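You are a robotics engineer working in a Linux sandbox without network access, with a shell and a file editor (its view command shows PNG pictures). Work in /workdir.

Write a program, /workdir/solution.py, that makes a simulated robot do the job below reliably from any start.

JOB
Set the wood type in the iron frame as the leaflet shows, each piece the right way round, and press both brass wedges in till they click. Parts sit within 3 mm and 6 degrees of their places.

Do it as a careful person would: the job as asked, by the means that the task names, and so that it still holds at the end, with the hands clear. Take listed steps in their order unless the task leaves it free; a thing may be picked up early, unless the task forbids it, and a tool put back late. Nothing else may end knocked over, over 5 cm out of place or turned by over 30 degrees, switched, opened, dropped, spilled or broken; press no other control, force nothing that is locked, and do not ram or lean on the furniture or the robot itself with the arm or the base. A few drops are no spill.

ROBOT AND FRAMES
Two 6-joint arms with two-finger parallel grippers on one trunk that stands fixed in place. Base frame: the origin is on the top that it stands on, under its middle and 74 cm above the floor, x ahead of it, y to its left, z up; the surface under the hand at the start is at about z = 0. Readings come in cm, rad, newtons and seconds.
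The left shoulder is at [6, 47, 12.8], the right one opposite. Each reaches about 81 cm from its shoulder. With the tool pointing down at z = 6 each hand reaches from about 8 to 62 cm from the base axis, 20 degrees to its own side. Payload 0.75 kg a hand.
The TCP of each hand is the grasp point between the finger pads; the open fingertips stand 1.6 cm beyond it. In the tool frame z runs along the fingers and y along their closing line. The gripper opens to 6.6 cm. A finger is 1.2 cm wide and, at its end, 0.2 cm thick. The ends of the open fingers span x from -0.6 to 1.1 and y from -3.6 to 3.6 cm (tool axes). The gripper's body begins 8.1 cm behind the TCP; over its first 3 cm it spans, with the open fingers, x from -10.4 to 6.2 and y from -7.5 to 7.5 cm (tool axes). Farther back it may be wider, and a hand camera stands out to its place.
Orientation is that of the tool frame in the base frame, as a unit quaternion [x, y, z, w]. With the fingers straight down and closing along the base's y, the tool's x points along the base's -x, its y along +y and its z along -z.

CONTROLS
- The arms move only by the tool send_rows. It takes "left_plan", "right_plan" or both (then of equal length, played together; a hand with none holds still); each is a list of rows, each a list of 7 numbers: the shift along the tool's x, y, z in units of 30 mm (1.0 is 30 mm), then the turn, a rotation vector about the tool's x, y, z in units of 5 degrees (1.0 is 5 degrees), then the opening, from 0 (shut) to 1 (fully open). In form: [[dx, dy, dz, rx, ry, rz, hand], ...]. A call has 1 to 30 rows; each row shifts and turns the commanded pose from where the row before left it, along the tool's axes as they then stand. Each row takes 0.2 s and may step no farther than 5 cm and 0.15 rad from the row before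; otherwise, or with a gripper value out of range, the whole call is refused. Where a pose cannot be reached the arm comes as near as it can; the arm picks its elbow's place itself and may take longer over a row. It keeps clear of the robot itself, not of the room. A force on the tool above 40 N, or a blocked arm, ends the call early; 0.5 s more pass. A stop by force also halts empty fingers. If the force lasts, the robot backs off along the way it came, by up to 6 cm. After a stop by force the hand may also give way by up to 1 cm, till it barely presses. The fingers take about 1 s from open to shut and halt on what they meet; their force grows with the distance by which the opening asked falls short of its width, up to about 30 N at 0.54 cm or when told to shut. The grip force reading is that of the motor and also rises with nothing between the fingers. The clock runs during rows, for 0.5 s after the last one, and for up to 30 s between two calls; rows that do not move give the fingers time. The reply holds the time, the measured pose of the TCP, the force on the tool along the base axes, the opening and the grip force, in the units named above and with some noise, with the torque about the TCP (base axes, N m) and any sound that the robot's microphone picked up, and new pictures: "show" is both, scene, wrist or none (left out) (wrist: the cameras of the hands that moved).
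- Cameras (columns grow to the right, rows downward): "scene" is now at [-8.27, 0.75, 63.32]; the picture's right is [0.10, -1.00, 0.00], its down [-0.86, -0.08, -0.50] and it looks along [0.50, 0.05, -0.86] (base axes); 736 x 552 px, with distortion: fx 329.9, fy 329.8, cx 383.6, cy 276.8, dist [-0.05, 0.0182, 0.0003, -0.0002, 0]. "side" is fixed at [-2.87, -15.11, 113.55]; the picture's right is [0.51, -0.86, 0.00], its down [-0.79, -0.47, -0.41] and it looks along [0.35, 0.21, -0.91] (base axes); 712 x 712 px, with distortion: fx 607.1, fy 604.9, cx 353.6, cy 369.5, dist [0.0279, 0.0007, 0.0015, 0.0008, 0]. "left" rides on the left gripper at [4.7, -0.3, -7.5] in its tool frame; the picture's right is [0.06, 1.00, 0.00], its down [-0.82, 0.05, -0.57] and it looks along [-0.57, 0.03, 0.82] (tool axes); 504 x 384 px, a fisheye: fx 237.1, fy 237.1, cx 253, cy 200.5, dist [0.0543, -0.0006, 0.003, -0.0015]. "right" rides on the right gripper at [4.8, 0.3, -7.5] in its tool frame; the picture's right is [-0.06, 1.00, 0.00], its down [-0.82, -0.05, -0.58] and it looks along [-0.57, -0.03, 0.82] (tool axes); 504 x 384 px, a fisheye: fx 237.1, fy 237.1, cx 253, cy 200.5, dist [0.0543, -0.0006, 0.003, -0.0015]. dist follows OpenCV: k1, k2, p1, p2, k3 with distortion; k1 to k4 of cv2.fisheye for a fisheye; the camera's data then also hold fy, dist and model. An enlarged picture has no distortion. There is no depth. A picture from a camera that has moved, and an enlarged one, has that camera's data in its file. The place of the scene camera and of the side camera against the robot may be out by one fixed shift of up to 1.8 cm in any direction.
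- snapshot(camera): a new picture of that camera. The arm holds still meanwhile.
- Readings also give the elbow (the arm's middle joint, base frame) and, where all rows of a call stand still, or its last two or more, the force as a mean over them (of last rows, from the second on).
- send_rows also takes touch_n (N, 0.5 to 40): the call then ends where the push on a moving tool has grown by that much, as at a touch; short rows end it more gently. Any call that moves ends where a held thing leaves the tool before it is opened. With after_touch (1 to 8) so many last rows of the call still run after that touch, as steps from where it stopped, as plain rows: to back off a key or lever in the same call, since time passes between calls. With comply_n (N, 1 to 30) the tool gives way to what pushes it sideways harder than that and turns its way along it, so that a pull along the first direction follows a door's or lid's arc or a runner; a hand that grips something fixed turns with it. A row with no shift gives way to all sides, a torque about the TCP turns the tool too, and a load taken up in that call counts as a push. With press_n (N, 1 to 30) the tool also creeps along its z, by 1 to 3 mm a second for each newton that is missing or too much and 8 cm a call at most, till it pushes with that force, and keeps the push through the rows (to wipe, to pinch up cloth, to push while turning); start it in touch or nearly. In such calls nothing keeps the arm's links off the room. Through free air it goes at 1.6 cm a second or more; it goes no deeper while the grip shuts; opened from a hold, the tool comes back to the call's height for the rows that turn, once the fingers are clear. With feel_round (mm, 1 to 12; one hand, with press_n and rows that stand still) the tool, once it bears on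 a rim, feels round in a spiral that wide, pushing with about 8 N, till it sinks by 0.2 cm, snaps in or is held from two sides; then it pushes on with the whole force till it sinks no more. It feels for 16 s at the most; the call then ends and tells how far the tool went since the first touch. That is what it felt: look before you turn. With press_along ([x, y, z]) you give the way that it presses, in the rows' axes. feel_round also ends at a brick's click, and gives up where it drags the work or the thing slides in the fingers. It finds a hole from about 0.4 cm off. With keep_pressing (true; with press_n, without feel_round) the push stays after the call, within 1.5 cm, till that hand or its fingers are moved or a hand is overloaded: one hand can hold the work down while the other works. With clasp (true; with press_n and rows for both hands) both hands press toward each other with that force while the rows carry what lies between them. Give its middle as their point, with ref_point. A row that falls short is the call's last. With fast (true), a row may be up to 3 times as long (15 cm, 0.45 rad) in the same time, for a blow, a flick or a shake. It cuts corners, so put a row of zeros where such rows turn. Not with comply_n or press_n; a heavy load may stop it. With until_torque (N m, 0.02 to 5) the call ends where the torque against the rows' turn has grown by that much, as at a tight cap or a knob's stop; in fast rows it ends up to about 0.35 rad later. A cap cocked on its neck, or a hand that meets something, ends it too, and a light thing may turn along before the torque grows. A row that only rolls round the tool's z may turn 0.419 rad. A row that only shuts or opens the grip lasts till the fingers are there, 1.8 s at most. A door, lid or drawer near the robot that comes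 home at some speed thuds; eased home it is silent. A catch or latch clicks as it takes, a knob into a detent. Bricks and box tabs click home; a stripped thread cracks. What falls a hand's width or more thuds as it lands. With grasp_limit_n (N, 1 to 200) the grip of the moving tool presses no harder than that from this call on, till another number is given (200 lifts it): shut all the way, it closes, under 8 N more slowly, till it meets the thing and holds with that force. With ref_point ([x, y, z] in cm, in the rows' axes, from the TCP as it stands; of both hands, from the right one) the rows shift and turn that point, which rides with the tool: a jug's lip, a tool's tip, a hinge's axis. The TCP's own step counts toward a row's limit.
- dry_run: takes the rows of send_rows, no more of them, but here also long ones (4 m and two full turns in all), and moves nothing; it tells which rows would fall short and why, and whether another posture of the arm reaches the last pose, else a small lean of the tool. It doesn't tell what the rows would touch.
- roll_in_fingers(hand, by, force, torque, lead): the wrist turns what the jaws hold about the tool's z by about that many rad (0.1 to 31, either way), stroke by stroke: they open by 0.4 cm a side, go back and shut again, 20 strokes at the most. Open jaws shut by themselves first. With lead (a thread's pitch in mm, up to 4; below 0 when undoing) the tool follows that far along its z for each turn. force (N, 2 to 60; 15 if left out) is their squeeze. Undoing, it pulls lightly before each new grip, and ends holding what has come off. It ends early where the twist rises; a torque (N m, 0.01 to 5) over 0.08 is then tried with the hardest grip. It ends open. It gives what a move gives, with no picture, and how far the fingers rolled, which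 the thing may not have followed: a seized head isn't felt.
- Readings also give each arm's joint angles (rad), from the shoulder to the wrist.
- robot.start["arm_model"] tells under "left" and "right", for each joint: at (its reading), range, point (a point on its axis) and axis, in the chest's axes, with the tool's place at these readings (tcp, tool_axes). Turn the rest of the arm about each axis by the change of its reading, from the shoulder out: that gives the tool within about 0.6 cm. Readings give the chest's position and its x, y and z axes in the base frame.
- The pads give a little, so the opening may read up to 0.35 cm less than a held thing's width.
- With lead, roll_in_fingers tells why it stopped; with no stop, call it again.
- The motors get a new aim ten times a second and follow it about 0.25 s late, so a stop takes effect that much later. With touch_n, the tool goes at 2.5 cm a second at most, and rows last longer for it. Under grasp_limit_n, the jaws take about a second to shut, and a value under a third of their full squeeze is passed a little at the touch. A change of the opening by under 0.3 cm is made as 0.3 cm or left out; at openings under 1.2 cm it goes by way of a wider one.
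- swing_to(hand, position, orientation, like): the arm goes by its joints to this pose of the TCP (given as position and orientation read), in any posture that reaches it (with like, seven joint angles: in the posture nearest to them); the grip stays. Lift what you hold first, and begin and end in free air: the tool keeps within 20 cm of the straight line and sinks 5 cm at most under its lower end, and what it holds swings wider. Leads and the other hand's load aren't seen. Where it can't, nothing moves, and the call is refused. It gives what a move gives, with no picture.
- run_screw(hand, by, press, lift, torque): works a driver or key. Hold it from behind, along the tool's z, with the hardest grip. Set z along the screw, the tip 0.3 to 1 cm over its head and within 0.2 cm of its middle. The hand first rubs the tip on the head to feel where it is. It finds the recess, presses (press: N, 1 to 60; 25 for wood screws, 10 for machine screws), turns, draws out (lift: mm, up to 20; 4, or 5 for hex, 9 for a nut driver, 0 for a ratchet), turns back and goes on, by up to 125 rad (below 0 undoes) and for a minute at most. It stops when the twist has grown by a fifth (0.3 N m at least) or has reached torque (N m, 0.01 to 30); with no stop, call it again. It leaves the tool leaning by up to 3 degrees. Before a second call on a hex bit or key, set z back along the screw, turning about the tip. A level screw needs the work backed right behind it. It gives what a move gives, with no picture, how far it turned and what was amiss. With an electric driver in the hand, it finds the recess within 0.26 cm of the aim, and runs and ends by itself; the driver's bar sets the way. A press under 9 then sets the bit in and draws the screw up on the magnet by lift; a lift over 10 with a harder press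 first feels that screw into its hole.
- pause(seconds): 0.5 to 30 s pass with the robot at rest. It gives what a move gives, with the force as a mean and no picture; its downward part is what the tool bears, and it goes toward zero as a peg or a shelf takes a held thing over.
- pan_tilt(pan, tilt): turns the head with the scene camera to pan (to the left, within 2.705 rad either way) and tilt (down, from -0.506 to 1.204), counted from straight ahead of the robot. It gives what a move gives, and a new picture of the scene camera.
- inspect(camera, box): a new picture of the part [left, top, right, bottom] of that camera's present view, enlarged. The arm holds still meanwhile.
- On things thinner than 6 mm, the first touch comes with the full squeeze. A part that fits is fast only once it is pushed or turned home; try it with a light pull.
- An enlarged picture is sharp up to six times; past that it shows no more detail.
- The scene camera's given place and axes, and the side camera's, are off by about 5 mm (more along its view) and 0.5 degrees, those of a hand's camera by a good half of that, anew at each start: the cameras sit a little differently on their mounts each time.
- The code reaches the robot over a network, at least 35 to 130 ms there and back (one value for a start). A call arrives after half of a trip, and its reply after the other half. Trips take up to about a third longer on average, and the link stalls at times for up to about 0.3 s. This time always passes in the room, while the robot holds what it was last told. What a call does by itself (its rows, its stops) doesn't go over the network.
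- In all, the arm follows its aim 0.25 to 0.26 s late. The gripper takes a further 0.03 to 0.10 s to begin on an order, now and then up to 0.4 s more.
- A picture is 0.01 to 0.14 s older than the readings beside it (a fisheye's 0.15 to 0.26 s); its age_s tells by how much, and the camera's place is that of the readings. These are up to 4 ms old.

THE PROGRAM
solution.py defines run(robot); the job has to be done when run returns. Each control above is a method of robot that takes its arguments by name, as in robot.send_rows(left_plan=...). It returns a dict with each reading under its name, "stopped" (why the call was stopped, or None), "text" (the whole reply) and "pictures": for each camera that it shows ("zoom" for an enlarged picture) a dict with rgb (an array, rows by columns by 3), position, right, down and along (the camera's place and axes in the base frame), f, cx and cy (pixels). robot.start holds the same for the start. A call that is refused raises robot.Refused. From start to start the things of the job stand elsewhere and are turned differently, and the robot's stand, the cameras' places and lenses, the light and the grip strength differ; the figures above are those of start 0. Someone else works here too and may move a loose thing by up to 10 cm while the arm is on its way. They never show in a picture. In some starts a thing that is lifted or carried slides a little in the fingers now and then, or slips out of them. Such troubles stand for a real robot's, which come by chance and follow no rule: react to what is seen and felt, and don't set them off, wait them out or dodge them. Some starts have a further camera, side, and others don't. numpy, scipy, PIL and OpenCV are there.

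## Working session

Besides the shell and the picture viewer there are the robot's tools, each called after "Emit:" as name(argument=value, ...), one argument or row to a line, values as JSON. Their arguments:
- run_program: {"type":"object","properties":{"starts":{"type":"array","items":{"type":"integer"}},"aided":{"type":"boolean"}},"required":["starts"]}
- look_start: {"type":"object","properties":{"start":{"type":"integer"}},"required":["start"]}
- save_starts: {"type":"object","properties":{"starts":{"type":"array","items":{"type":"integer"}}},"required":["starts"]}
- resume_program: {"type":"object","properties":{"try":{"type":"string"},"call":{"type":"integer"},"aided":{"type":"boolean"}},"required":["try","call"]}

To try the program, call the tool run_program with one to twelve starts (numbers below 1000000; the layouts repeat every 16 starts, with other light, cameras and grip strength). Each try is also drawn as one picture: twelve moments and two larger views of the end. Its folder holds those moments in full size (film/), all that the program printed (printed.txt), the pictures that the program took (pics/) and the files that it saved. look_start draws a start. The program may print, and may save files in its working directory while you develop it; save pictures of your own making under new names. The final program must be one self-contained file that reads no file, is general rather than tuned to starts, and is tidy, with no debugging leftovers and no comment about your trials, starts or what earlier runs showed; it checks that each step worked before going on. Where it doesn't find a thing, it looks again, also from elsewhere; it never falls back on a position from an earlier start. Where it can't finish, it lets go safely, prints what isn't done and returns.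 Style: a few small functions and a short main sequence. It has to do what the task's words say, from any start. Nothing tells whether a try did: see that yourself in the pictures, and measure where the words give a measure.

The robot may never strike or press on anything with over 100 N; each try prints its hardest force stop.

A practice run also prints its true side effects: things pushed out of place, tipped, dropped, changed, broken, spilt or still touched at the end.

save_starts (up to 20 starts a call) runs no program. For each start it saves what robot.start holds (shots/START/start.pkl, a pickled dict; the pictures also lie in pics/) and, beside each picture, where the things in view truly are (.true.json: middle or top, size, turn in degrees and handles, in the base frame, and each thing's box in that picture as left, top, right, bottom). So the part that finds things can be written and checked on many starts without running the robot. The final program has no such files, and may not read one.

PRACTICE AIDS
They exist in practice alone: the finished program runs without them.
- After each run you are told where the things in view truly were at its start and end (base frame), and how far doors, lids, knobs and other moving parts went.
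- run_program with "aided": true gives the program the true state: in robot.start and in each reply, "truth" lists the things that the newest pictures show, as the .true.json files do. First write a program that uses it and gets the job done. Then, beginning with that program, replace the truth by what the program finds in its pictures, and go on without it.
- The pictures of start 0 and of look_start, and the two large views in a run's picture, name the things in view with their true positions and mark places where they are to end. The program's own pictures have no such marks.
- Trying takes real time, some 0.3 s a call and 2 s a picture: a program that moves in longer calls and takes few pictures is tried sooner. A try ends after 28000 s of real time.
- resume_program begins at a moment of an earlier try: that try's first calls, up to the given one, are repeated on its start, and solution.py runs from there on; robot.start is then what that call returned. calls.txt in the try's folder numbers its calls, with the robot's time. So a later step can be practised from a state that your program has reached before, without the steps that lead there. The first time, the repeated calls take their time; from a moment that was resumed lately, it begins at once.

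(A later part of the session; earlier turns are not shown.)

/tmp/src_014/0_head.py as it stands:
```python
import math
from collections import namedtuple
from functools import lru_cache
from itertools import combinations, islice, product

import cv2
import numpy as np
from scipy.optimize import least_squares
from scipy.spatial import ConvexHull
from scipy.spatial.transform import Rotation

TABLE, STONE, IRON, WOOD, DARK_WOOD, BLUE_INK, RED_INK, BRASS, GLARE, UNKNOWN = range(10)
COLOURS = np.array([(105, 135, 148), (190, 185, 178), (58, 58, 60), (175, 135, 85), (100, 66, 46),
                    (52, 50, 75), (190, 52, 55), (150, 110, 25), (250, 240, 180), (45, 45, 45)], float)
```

```bash
cd /workdir && ls && wc -l src/*.py
```

```text
dev
pics
runs
shots
solution.py
src
start0
   20 src/0_head.py
  125 src/a_geometry.py
  180 src/b_vision.py
  142 src/c_things.py
  212 src/d_arm.py
  188 src/e_finding.py
  216 src/f_bench.py
  227 src/g_planning.py
  544 src/h_actions.py
 1854 total
```

```bash
cd /workdir && cat src/0_head.py src/h_actions.py
```

```text
"""Set the wood type in the iron frame as the leaflet shows, and press both brass wedges in till they click.

The head finds the frame and the pieces; each hand then learns its own errors from views of the frame. A piece is
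looked at before it is taken, in the hand, and in its place. After any trouble the hands are emptied, everything is
looked for again, and the leaflet's steps are taken up where they stand. Lengths are in cm and angles in rad.
"""
import math
from collections import Counter, namedtuple
from functools import cached_property, lru_cache, partial
from itertools import combinations, islice, product

import cv2
import numpy as np
from scipy.optimize import least_squares
from scipy.spatial import ConvexHull
from scipy.spatial.transform import Rotation

TABLE, STONE, IRON, WOOD, DARK_WOOD, BLUE_INK, RED_INK, BRASS, GLARE, UNKNOWN = range(10)
COLOURS = np.array([(105, 135, 148), (190, 185, 178), (58, 58, 60), (175, 135, 85), (100, 66, 46),
                    (52, 50, 75), (190, 52, 55), (150, 110, 25), (250, 240, 180), (45, 45, 45)], float)
# ---------------------------------------------------------------- moving about and looking

CALIBRATION_VIEWS = ((0, 0, 25), (70, 0, 21), (140, -20, 19), (30, -30, 19), (-40, 0, 17), (-90, -20, 19),
                     (-140, -20, 19), (0, 0, 17))  # the hand's turn and lean in degrees, and its distance
SEARCH_SPOTS = ((26, 64), (42, 52), (30, 30), (44, 20), (20, 8), (42, 0))  # on each arm's own side


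def home(arm):
    return pose((26, arm.shoulder[1] * 0.93, 32), DOWN)


def park(bench, arm):
    """Take the arm up and aside, out of the way of the other arm and the head's view."""
    if arm.parked:
        return
    rise(arm)
    end, up = arm.joints_for(home(arm)), arm.joints_for(raised(arm.pose, max(0, 25 - arm.pose[2, 3])))
    path = None if bench.heights is None else route(bench, arm, end)
    arm.follow(path or arm.line(arm.aim, up, 3) + arm.line(up, end, 3))
    arm.parked = True


def rise(arm):
    T = arm.hand(arm.aim)
    if T[2, 3] < carry_height(arm.held) - 0.3:
        arm.glide(raised(T, carry_height(arm.held) - T[2, 3]), step=1.0)


def travel(bench, arm, T):
    park(bench, bench.other(arm))
    go(bench, arm, T)


def go(bench, arm, T):
    """Take the hand to pose T round all that stands on the table."""
    rise(arm)
    path = route(bench, arm, arm.joints_for(T))
    if path is None:
        raise Trouble(f'the {arm.side} arm has no free way')
    arm.follow(path)
    if np.linalg.norm(arm.miss()) > 1.5:
        arm.start_afresh()
        raise Trouble(f'the {arm.side} arm did not get where it was sent')


def lower(arm, T):
    """Come down to pose T, which should be in free air."""
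    if np.abs(arm.joints_for(T) - arm.aim).max() > 0.6:
        raise Trouble(f'the {arm.side} hand would have to swing round too low down')
    arm.glide(T)
    if arm.miss()[2] < 0.9 or arm.force[2] < 5:
        arm.settle()
    if arm.miss()[2] > 0.5:
        arm.start_afresh()
        raise Trouble(f'the {arm.side} hand met something on its way down')


def fit_frame(bench, arm, view, angle=0.0):
    """Fit the frame in a view from the hand that may point `angle` off; None if it can't be made out."""
    camera = arm.camera(view)
    others = view.fingers + bench.bodies(camera) + ([(arm.held.cover, inv(arm.mount) @ arm.hold)] if arm.held else [])
    if angle:
        fit = search(view, FRAME, inv(camera) @ bench.frame, angle, [20 * angle] * 3 + [1.5 * angle] * 3, others)
    else:
        fit = Fit(view, FRAME, inv(camera) @ bench.frame, [0.15] * 3 + [0.008] * 3, others, reaches=(5, 4, 3, 2, 2))
    trace('frame', arm.side, fit.share, fit.count, untwist(inv(bench.frame) @ camera @ fit.pose) * [1, 1, 1, 57, 57, 57])  #D
    keep('frame', fit.pose)  #D
    return fit if fit.share > 0.55 and fit.count > 50 else None


def sight_frame(bench, arm, views, angle=0.0):
    """Learn the arm's errors from views of the frame."""
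    for view in views:
        fit = fit_frame(bench, arm, view, angle)
        if fit:
            arm.note(view.joints, fit)
    arm.learn(bench.frame)


def sight_fingers(arm):
    """Find where the hand's camera sits from how it sees the fingertips; whether they were made out."""
    shape, expected = fingertips(arm.width), inv(arm.mount)
    lens, steps = View(arm.robot.start['pictures'][arm.side]), np.linspace(-1, 1, 21)
    view = arm.look(lens.box_round(apply(expected, shape.corners) * (1.15, 1.15, 1), 0.3))
    view.fingers = []
    poses = [pose(shift) @ expected for shift in product(steps, steps, (-0.5, 0, 0.5))]
    T = poses[Edges(view, shape, expected).scores(np.array(poses), 4).argmax()]
    fit = Fit(view, shape, T, [0.5] * 3 + [0.002] * 3, reaches=(14, 8, 5, 3, 2, 2))
    trace('fingers', arm.side, fit.share, untwist(inv(fit.pose) @ expected))  #D
    if fit.share > 0.6:
        arm.mount = inv(fit.pose)
    return fit.share > 0.6


def hover(bench, arm, spot, yaw, lean, distance):
    """Take the hand to where its camera looks at a spot, if there is room; whether it went."""
    outward = math.atan2(*(spot - arm.shoulder)[1::-1])
    turn = rot('z', outward + np.radians(yaw)) @ DOWN @ rot('y', -np.radians(lean))
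    T = pose(spot - turn @ (arm.mount[:3, 3] + distance * arm.mount[:3, 2]), turn)
    if not bench.allows(arm, arm.joints_for(T), FULL_WIDTH, bench.obstacles(), finger_gap=1.5):
        return False
    travel(bench, arm, T)
    return True


def calibrate(bench, arm):
    """Learn where the fingers truly are by looking at them and at the frame from several sides."""
    inward = (arm.shoulder - bench.frame[:3, 3]) * (1, 1, 0)
    spot, fingers_seen, views = bench.frame[:3, 3] + max(5, np.linalg.norm(inward) - 56) * unit(inward), False, []
    arm.set_fingers(4.5)
    for angles in CALIBRATION_VIEWS:
        if hover(bench, arm, spot, *angles):
            fingers_seen = fingers_seen or sight_fingers(arm)
            if fingers_seen:
                views.append(arm.look())
                sight_frame(bench, arm, views[-1:], 0.14 if len(arm.sightings) < 2 else 0.08)
    arm.sightings = []
    sight_frame(bench, arm, views)
    if len(arm.sightings) < 4:
        raise Trouble(f'the {arm.side} hand could not make out the frame')
    arm.calibrated = True


def search_by_hand(bench):
    """Look for the pieces that the head cannot see with the hands' cameras."""
    for arm, (x, y) in product(bench.arms, SEARCH_SPOTS):
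        arm.opening = FULL_WIDTH
        if bench.missing() and hover(bench, arm, np.array([x, y * np.sign(arm.shoulder[1]), 0]), 0, -15, 26):
            view = arm.look()
            for close_up in bench.scan(view, arm.camera(view)):
                bench.recognise(*close_up, [USUAL_RESTS, OTHER_RESTS], 0.6)


def sight_piece(bench, arm, piece, slide, needed=0.5, doubt=None):
    """Fit a resting piece that may be `slide` off; its pose is corrected if the fit has the share that is `needed`."""
    view, T = arm.look(), levelled(piece.pose)
    camera, places = arm.camera(view), apply(T, piece.hull)[:, :2]
    others = view.fingers + bench.bodies(camera, piece, frame=True)
    chart = Chart(view, camera, places.min(0) - slide, places.max(0) + slide, 7, level=T[2, 3])
    turns = np.arange(-4, 5) * (0.02 if piece.long else 0.08)
    slid = chart.match(piece.shape, [swivelled(T, turn) for turn in turns])[2]
    lift = 0.15 if piece.kind in ('block', 'strip') else 0.03
    T, fit = fit_resting(view, camera, piece, [T, slid], others, doubt, lift)
    if bench.on_stone(T[:3, 3], margin=piece.size[0] / 2) and not bench.lies_flat(piece):
        tilted, askew = fit_askew(view, camera, piece, slid, chart, others)
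        trace('   askew?', fit.merit, askew.merit, untwist(inv(T) @ tilted) * [1, 1, 1, 57, 57, 57])  #D
        T, fit = (tilted, askew) if askew.merit > fit.merit + 0.05 else (T, fit)
    trace('piece', piece.name, fit.share, fit.count, fit.ends, T[:3, 3], T[:3, 3] - piece.pose[:3, 3])  #D
    keep('piece', piece.name, fit.pose)  #D
    if piece.shows_in(fit, needed):
        piece.pose = T
    return fit


def check_there(piece, fit, needed):
    """Only its ends tell if a long piece was moved along itself; where they don't show, the head is asked twice."""
    if not piece.shows_in(fit, needed) or (piece.long and fit.ends < 0.15 and len(piece.failed) < 2):
        raise Trouble(f'the {piece.name} is not where it was')


def sight_held(bench, arm, view):
    """Find how the held piece now sits between the fingers; whether it was made out.

    A plain stick's slide along itself looks like a tilt, and so does a wedge's tilt like a slide."""
    piece, wedge = arm.held, arm.held.kind == 'wedge'
    shape = piece.in_hand if abs(arm.hold[2, 2]) > 0.6 else piece.shape
    others = [] if wedge else view.fingers + bench.bodies(arm.camera(view), frame=True)
    across, gripped = np.abs(arm.hold[1, :3]).round(), inv(arm.mount) @ arm.first_hold
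    plain, tilt = piece.kind == 'stick', 0 if wedge else 0.2 / piece.size[0]
    spread = np.r_[np.where(across + (plain, 0, 0), 0.04, 0.15), 0.006 + tilt * across]
    fit = Fit(view, shape, gripped, spread, others, reaches=(8, 6, 4, 2, 2))
    if fit.share < 0.7:
        shifts = product([0] if plain else np.arange(-1.5, 1.6, 0.15), np.arange(-0.3, 1, 0.15))
        turns = [0] if wedge else np.arange(-0.45, 0.46, 0.015 if piece.long else 0.075)
        slips = np.array([pose((x, 0, z), rot('y', turn)) for (x, z), turn in product(shifts, turns)])
        slips = inv(arm.mount) @ slips @ arm.first_hold
        scores = Edges(view, shape, gripped, others).scores(slips, 3)
        slipped = Fit(view, shape, slips[scores.argmax()], spread, others)
        trace('   slip?', fit.share, fit.count, slipped.share, slipped.count)  #D
        if slipped.count > fit.count and slipped.share > max(0.5, fit.share + 0.14):
            fit, arm.first_hold = slipped, arm.mount @ slipped.pose
    trace('held', piece.name, fit.share, fit.count, untwist(inv(gripped) @ fit.pose) * [1, 1, 1, 57, 57, 57])  #D
    keep('held', piece.name, fit.pose)  #D
    if piece.shows_in(fit, 0.4):
        arm.hold = arm.mount @ fit.pose
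    return piece.shows_in(fit, 0.4)


# ---------------------------------------------------------------- handling the pieces

def grasp(arm, piece, grip, hold):
    """Shut the fingers on a piece that is at pose `hold` in the hand's axes."""
    opening, width = arm.opening, grip_width(piece, grip)
    arm.set_fingers(0)
    trace('gripped', piece.name, arm.width, width, untwist(hold @ grip) * [1, 1, 1, 57, 57, 57])  #D
    if not width - 0.5 < arm.width < width + 0.25:
        arm.set_fingers(opening)
        raise Trouble(f'the fingers missed the {piece.name}')
    arm.hold = arm.first_hold = pose(hold[:3, 3] * (1, 0, 1), inv(grip)[:3, :3])
    arm.held, piece.pose = piece, None


def pick(bench, piece, move):
    """Look at a piece from above and again from close by, take it and lift it; false if it lies another way round."""
    arm, before = move.arm, piece.pose
    arm.opening, above = move.opening, carried(piece.pose @ move.grip)
    if lean_of(above) > 0.5 and bench.allows(arm, arm.joints_for(plumb(above)), arm.opening, bench.obstacles()):
        above = plumb(above)
    travel(bench, arm, above)
    check_there(piece, sight_piece(bench, arm, piece, 2.5, doubt=0.15), 0.5)
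    if (piece.pose[:3, :3] * before[:3, :3]).sum() < 2.5:
        return False
    leaning = lean_of(piece.pose @ move.grip) > lean_of(above) + 0.1
    if leaning:
        travel(bench, arm, carried(piece.pose @ move.grip))
    lower(arm, raised(piece.pose @ move.grip, 1.4))
    check_there(piece, sight_piece(bench, arm, piece, 0.8, needed=0.7 if leaning else 0.5), 0.35 if leaning else 0.5)
    lower(arm, piece.pose @ move.grip)
    grasp(arm, piece, move.grip, inv(arm.pose) @ piece.pose)
    rise(arm)
    return True


def let_go(arm, spare):
    piece = arm.held
    piece.pose, arm.held = levelled(arm.pose @ arm.hold), None
    arm.set_fingers(arm.width + spare)
    arm.aim = arm.joints


def set_down(arm):
    """Lower the held piece straight down till it rests on the table or on something else, and let go."""
    while arm.held:
        foot = apply(arm.hand(arm.aim) @ arm.hold, arm.held.shape.corners)[:, 2].min()
        if foot < -0.05 or arm.miss()[2] > 0.5:
            return let_go(arm, 1.2)
        arm.glide(raised(arm.hand(arm.aim), -min(0.5, foot + 0.1)), step=0.3)


def put_down(bench, arm, T):
    """Lay the held piece on the table at pose T."""
    travel(bench, arm, carried(T @ inv(arm.hold), arm.held))
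    sight_held(bench, arm, arm.look())
    lower(arm, raised(T @ inv(arm.hold), 0.8))
    set_down(arm)
    rise(arm)


def lay_aside(bench, arm):
    """Put down what the hand holds, if it still does."""
    piece = arm.held
    if piece is None:
        return
    arm.set_fingers(0)
    if arm.width < grip_width(piece, inv(arm.hold)) - 0.6:
        arm.held = None
        return
    rise(arm)
    obstacles = bench.obstacles()
    for rest in USUAL_RESTS[piece.kind] + ON_SIDE + OTHER_RESTS[piece.kind]:
        for T in free_poses(bench, piece, rest, obstacles) if points_down(pose(turn=rest) @ inv(arm.hold)) else ():
            if room_for(bench, arm, T @ inv(arm.hold), arm.width + 1.2, obstacles):
                return put_down(bench, arm, T)
    raise Trouble(f'there is no room to put the {piece.name} down')


def hand_over(grip, bench, giver, T):
    """Hold the piece at pose T in the air, take it there with the other hand, and lay it down with that."""
    piece, taker = giver.held, bench.other(giver)
    travel(bench, giver, T @ inv(giver.hold))
    if not sight_held(bench, giver, giver.look()):
        raise Trouble(f'the {piece.name} cannot be made out in the hand')
    lower(giver, T @ inv(giver.hold))
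    taker.opening = grip_width(piece, grip) + 2.5
    go(bench, taker, T @ grip @ BACK)
    try:
        lower(taker, T @ grip)
        grasp(taker, piece, grip, inv(taker.pose) @ giver.pose @ giver.hold)
        giver.held = None
        giver.set_fingers(giver.width + 2.5)
    finally:
        empty = giver if taker.held else taker
        empty.glide(empty.pose @ BACK)
    lay_aside(bench, taker)


def on_the_way(piece, seat, way, forward, aside, height, tilt=0.0):
    """A pose of a piece near its seat: shifted along itself (`way` tells which end leads), aside, raised and tilted."""
    turn = Rotation.from_rotvec(way * tilt * piece.goal[:3, 1]).as_matrix() @ seat[:3, :3]
    foot = seat[:3, 3] * (1, 1, 0) + way * forward * piece.goal[:3, 0] + (0, aside, height)
    return pose(foot, turn) @ pose((0, 0, piece.size[2] / 2))


def entry(piece, seat, way):
    """The steps, for `on_the_way`, that lead a piece to its seat: first in free air, then along the walls.

    A piece that fits closely between two walls goes in with one end first, is slid to that wall and levelled."""
    if piece.kind == 'block':
        gap = way * min(0.6, (HALF_X - seat[0, 3] - piece.size[0] / 2) / 2)
        return [(gap, 0, TYPE_HEIGHT + 0.5), (gap, 0, WALL + 0.35)], [(gap, 0, 0.25), (-0.25 * way, 0, 0.25)]
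    if piece.kind == 'wedge':
        tilt = math.asin(1.1 / piece.size[0])
        return ([(-0.45, 0, TYPE_HEIGHT + 0.9, tilt), (-0.45, 0, WALL + 0.9, tilt)],
                [(-0.45, 0, WALL, tilt), (0.35, 0, WALL, tilt), (0.3, 0, WALL - 0.55), (0.1, 0, 0.5)])
    aside = -np.sign(seat[1, 3]) if abs(seat[1, 3]) > 3 else 0
    return [(-1.5, aside, WALL + 1.9, 0.1)], [(-1.5, aside, 1.15, 0.1), (0.45, aside, 0.4), (0, aside, 0.2),
                                              (0, -0.2 * aside, 0.15), (0, -0.1 * aside, -0.05)]


def feel_for_wall(bench, arm, T, forward):
    """Slide the held piece on from pose T, 1.5 cm short of a wall, till it stops; that tells how it is held."""
    for distance in np.arange(1.0, 3.6, 0.5):
        arm.glide(pose(distance * forward) @ T @ inv(arm.hold), step=0.4)
        lag = -arm.miss() @ forward
        trace('   wall?', distance, lag, arm.force)  #D
        if lag > 0.42:
            arm.hold = arm.first_hold = inv(arm.pose) @ pose((1.5 - distance + lag) * forward) @ arm.pose @ arm.hold
            return
    raise Trouble(f'the {arm.held.name} did not meet the wall of the frame')


def try_entry(bench, arm, seat, way):
    """Lead the held piece into the frame; whether it got down to its seat."""
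    piece = arm.held
    free, touching = ([bench.frame @ on_the_way(piece, seat, way, *step) for step in steps]
                      for steps in entry(piece, seat, way))
    travel(bench, arm, carried(free[0] @ inv(arm.hold), piece))
    if not sight_held(bench, arm, arm.look()):
        raise Trouble(f'the {piece.name} cannot be made out in the hand')
    lower(arm, free[0] @ inv(arm.hold))
    view = arm.look()
    sight_held(bench, arm, view)
    sight_frame(bench, arm, [view])
    for T in free:
        lower(arm, T @ inv(arm.hold))
    for T in touching:
        arm.glide(T @ inv(arm.hold), step=0.4)
        trace('touch', untwist(inv(T) @ arm.pose @ arm.hold)[3:] * 57, (inv(bench.frame) @ arm.pose @ arm.hold)[:3, 3] - seat[:3, 3], 'aim', (inv(bench.frame) @ T)[:3, 3] - seat[:3, 3], arm.force, arm.joints[2])  #D
        truth(bench, arm, piece)  #D
        if piece.long and T is touching[0]:
            feel_for_wall(bench, arm, T, way * bench.frame[:3, 0])
    height = (inv(bench.frame) @ arm.pose @ arm.hold)[2, 3] - piece.goal[2, 3]
    return height < dict(wedge=1.1, block=0.7).get(piece.kind, 0.45)


def insert(bench, arm, T):
    """Set the held piece on its seat in the frame, at pose T, and see that it is there."""
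    piece, seat = arm.held, inv(bench.frame) @ T
    way = np.sign((piece.goal[:3, 0] @ (seat @ inv(arm.hold))[:3, :3]) @ (-1, 1, 0))
    if not any(try_entry(bench, arm, seat, way * end) for end in (1, -1, 1)):
        raise Trouble(f'the {piece.name} does not go into the frame')
    let_go(arm, 0.6)
    piece.pose[2, 3] = STONE_TOP + piece.goal[2, 3]
    rise(arm)
    seen = piece.shows_in(sight_piece(bench, arm, piece, 1.2, needed=0.35), 0.35)
    trace('in frame', piece.name, untwist(inv(piece.goal) @ inv(bench.frame) @ piece.pose) * [1, 1, 1, 57, 57, 57])  #D
    truth(bench, arm, piece)  #D
    if not (seen and bench.is_set(piece)):
        raise Trouble(f'the {piece.name} was not seen in its place')


def bare_hand(bench, poses):
    """The arm and the half turn about z with which shut fingers best reach poses given in the frame's axes."""
    choices = []
    for arm, turn, lean in product(bench.arms, (np.eye(4), HALF_TURN), np.radians([0, 10, 20])):
        outward = unit((bench.frame[:3, 3] - arm.shoulder) * (1, 1, 0))
        tipped = Rotation.from_rotvec(lean * np.cross(outward, (0, 0, 1))).as_matrix()
        hands = [pose((bench.frame @ T)[:3, 3], tipped @ (bench.frame @ T @ turn)[:3, :3]) for T in poses]
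        joints = [arm.joints_for(T) for T in hands + [carried(hands[0])]]
        if all(arm.reaches(q) and bench.allows(arm, q, 0, bench.obstacles(), finger_gap=-2) for q in joints):
            cost = strain(arm, hands[0]) + 0.3 * arm.parked + 0.05 * abs(joints[0][5] - arm.aim[5])
            choices.append((cost, arm, hands))
    if not choices:
        raise Trouble('no hand reaches into the frame')
    return min(choices, key=lambda choice: choice[0])[1:]


def reach_in(bench, points, way):
    """Bring shut fingers, closing along `way`, over the first of some points in the frame; the hand's poses at them."""
    arm, hands = bare_hand(bench, [grip_pose(point, way, (0, 0, -1)) for point in points])
    arm.opening = 0.0
    travel(bench, arm, carried(hands[0]))
    sight_frame(bench, arm, [arm.look()])
    return arm, hands


def push(bench, pieces, start, end):
    """Close pieces up by pushing them along the stone, with shut fingertips, from one point of the frame to another."""
    save_state(bench)  #D
    step = (start, *(piece.moves for piece in pieces))
    if step in bench.done:
        return
    start, end = np.array(start), np.array(end)
    way = unit((end - start) * (1, 1, 0))
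    points = [(*start[:2], TYPE_HEIGHT + 0.3), start, end, end - 0.5 * way]
    arm, (above, first, last, back) = reach_in(bench, points, way)
    lower(arm, above)
    lower(arm, raised(first, 0.6))
    arm.glide(first, last, step=0.3)
    short = (end - (inv(bench.frame) @ arm.pose)[:3, 3]) @ way
    trace('pushed', (inv(bench.frame) @ arm.pose)[:3, 3], end, arm.force, short)  #D
    arm.glide(back, step=0.3)
    rise(arm)
    if short > 0.85:
        raise Trouble(f'the {pieces[0].name} does not close up')
    bench.done.add(step)
    for piece in pieces:
        piece.pose = bench.frame @ piece.goal
        truth(bench, arm, piece)  #D


def bear_down(bench, arm, wedge):
    """From just above a wedge, press harder and harder; whether it clicked, and where the fingertips got to."""
    arm.heard, down = [], arm.pose[2, :3] * -1
    for force in (6, 14, 21, 28):
        arm.send([[0] * 7] * 12, press_n=force, press_along=list(down))
        tips = (inv(bench.frame) @ arm.pose)[:3, 3]
        trace('press', force, tips, arm.force, arm.heard)  #D
        clicked = any(word in sound for sound in arm.heard for word in ('snap', 'click'))
        if clicked or tips[2] > wedge.size[2] + 0.5:
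            break
    arm.send([[*(-0.3 * down), 0, 0, 0, 0]] * 4)
    arm.start_afresh()
    return clicked, tips


def press(bench, wedge):
    """Press a wedge down till it clicks; as the arm gives way sideways under the load, later tries allow for that."""
    save_state(bench)  #D
    if wedge.name in bench.done:
        return
    arm, (above,) = reach_in(bench, [(*wedge.goal[:2, 3], wedge.size[2] + 0.8)], wedge.goal[:3, 1])
    for _ in range(3):
        lower(arm, above)
        clicked, tips = bear_down(bench, arm, wedge)
        truth(bench, arm, wedge)  #D
        if clicked:
            bench.done.add(wedge.name)
            return rise(arm)
        if tips[2] > wedge.size[2] + 0.5:
            break
        above = pose(bench.frame[:3, :2] @ np.clip(wedge.goal[:2, 3] - tips[:2], -0.25, 0.25)) @ above
    rise(arm)
    wedge.pose = None
    raise Trouble(f'the {wedge.name} did not click')


# ---------------------------------------------------------------- the job

def set_piece(bench, piece):
    """Bring a piece into the frame, by way of the table if it has to be turned or to change hands."""
    save_state(bench)  #D
    while not bench.is_set(piece):
        if piece.pose is None:
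            raise Trouble(f'the {piece.name} was not found')
        if piece.moves >= MOST_MOVES:
            raise Trouble(f'the {piece.name} has been moved too often')
        move = next_move(bench, piece)
        trace('MOVE', piece.name, move.arm.side, 'final' if move.finish is insert else move.target[:3, 3], move.cost, move.opening,  #D
              np.degrees(lean_of(piece.pose @ move.grip)), np.degrees(lean_of(move.target @ move.grip)))  #D
        try:
            taken = pick(bench, piece, move)
            piece.moves += 1
            if taken:
                move.finish(bench, move.arm, move.target)
        except Trouble:
            piece.failed.append(move)
            raise


def clear_hands(bench):
    for arm in bench.arms:
        lay_aside(bench, arm)
    for arm in bench.arms:
        park(bench, arm)


def get_ready(bench):
    """Empty and park the hands, find everything, and get to know the arms."""
    clear_hands(bench)
    if bench.heights is None:
        bench.map_table()
    bench.survey()
    for arm in bench.arms:
        if not arm.calibrated:
            calibrate(bench, arm)
            trace('errors', np.degrees(arm.errors[:6]), arm.errors[6:9], np.degrees(arm.errors[9:12]))  #D
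    search_by_hand(bench)


def confirm(bench, pieces, is_right):
    """Check from the head, with the hands out of the way, that pieces are where they belong."""
    clear_hands(bench)
    bench.check_frame()
    for piece in pieces:
        if not is_right(piece):
            raise Trouble(f'the {piece.name} is not seen in its place')


def set_type(bench):
    """The leaflet's steps; those that are done already are passed over."""
    strip, far_stick, near_stick, *blocks, long_wedge, short_wedge = bench.pieces
    set_piece(bench, strip)
    set_piece(bench, far_stick)
    push(bench, [far_stick, strip], (0, -0.9, 0.7), (0, 1.9, 0.7))
    for piece in [near_stick] + blocks:
        set_piece(bench, piece)
    push(bench, [near_stick] + blocks, (0, -5.78, 1.0), (0, -4.4, 0.8))
    push(bench, blocks[::-1], (11.1, -0.2, 1.2), (10.0, -0.2, 1.2))
    confirm(bench, bench.pieces[:-2], bench.is_set)
    for wedge in (long_wedge, short_wedge):
        set_piece(bench, wedge)
        press(bench, wedge)
    confirm(bench, bench.pieces, bench.sits_true)


def give_up(bench):
    """Leave the hands empty and clear, and say what is left to do."""
    for arm in bench.arms:
        for step in (partial(lay_aside, bench), set_down, partial(park, bench)):
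            try:
                step(arm)
            except Exception as trouble:
                print(f'Trouble in clearing the {arm.side} hand: {trouble}.')
    for piece in bench.pieces:
        if not bench.sits_true(piece):
            print(f'Not done: the {piece.name} is not in its place.')
        elif piece.kind == 'wedge' and piece.name not in bench.done:
            print(f'Not done: the {piece.name} was not heard to click.')


def run(robot):
    bench, troubles = Bench(robot), Counter()
    while max(troubles.values(), default=0) < 4 and sum(troubles.values()) < 30:
        try:
            get_ready(bench)
            set_type(bench)
            return print('The type is set, and both wedges have clicked.')
        except Exception as trouble:
            print(f'Looking again, because {trouble}.')
            trace('TROUBLE', trouble)  #D
            isinstance(trouble, Trouble) or __import__('traceback').print_exc(file=__import__('sys').stdout)  #D
            troubles[str(trouble)] += 1
    give_up(bench)
```

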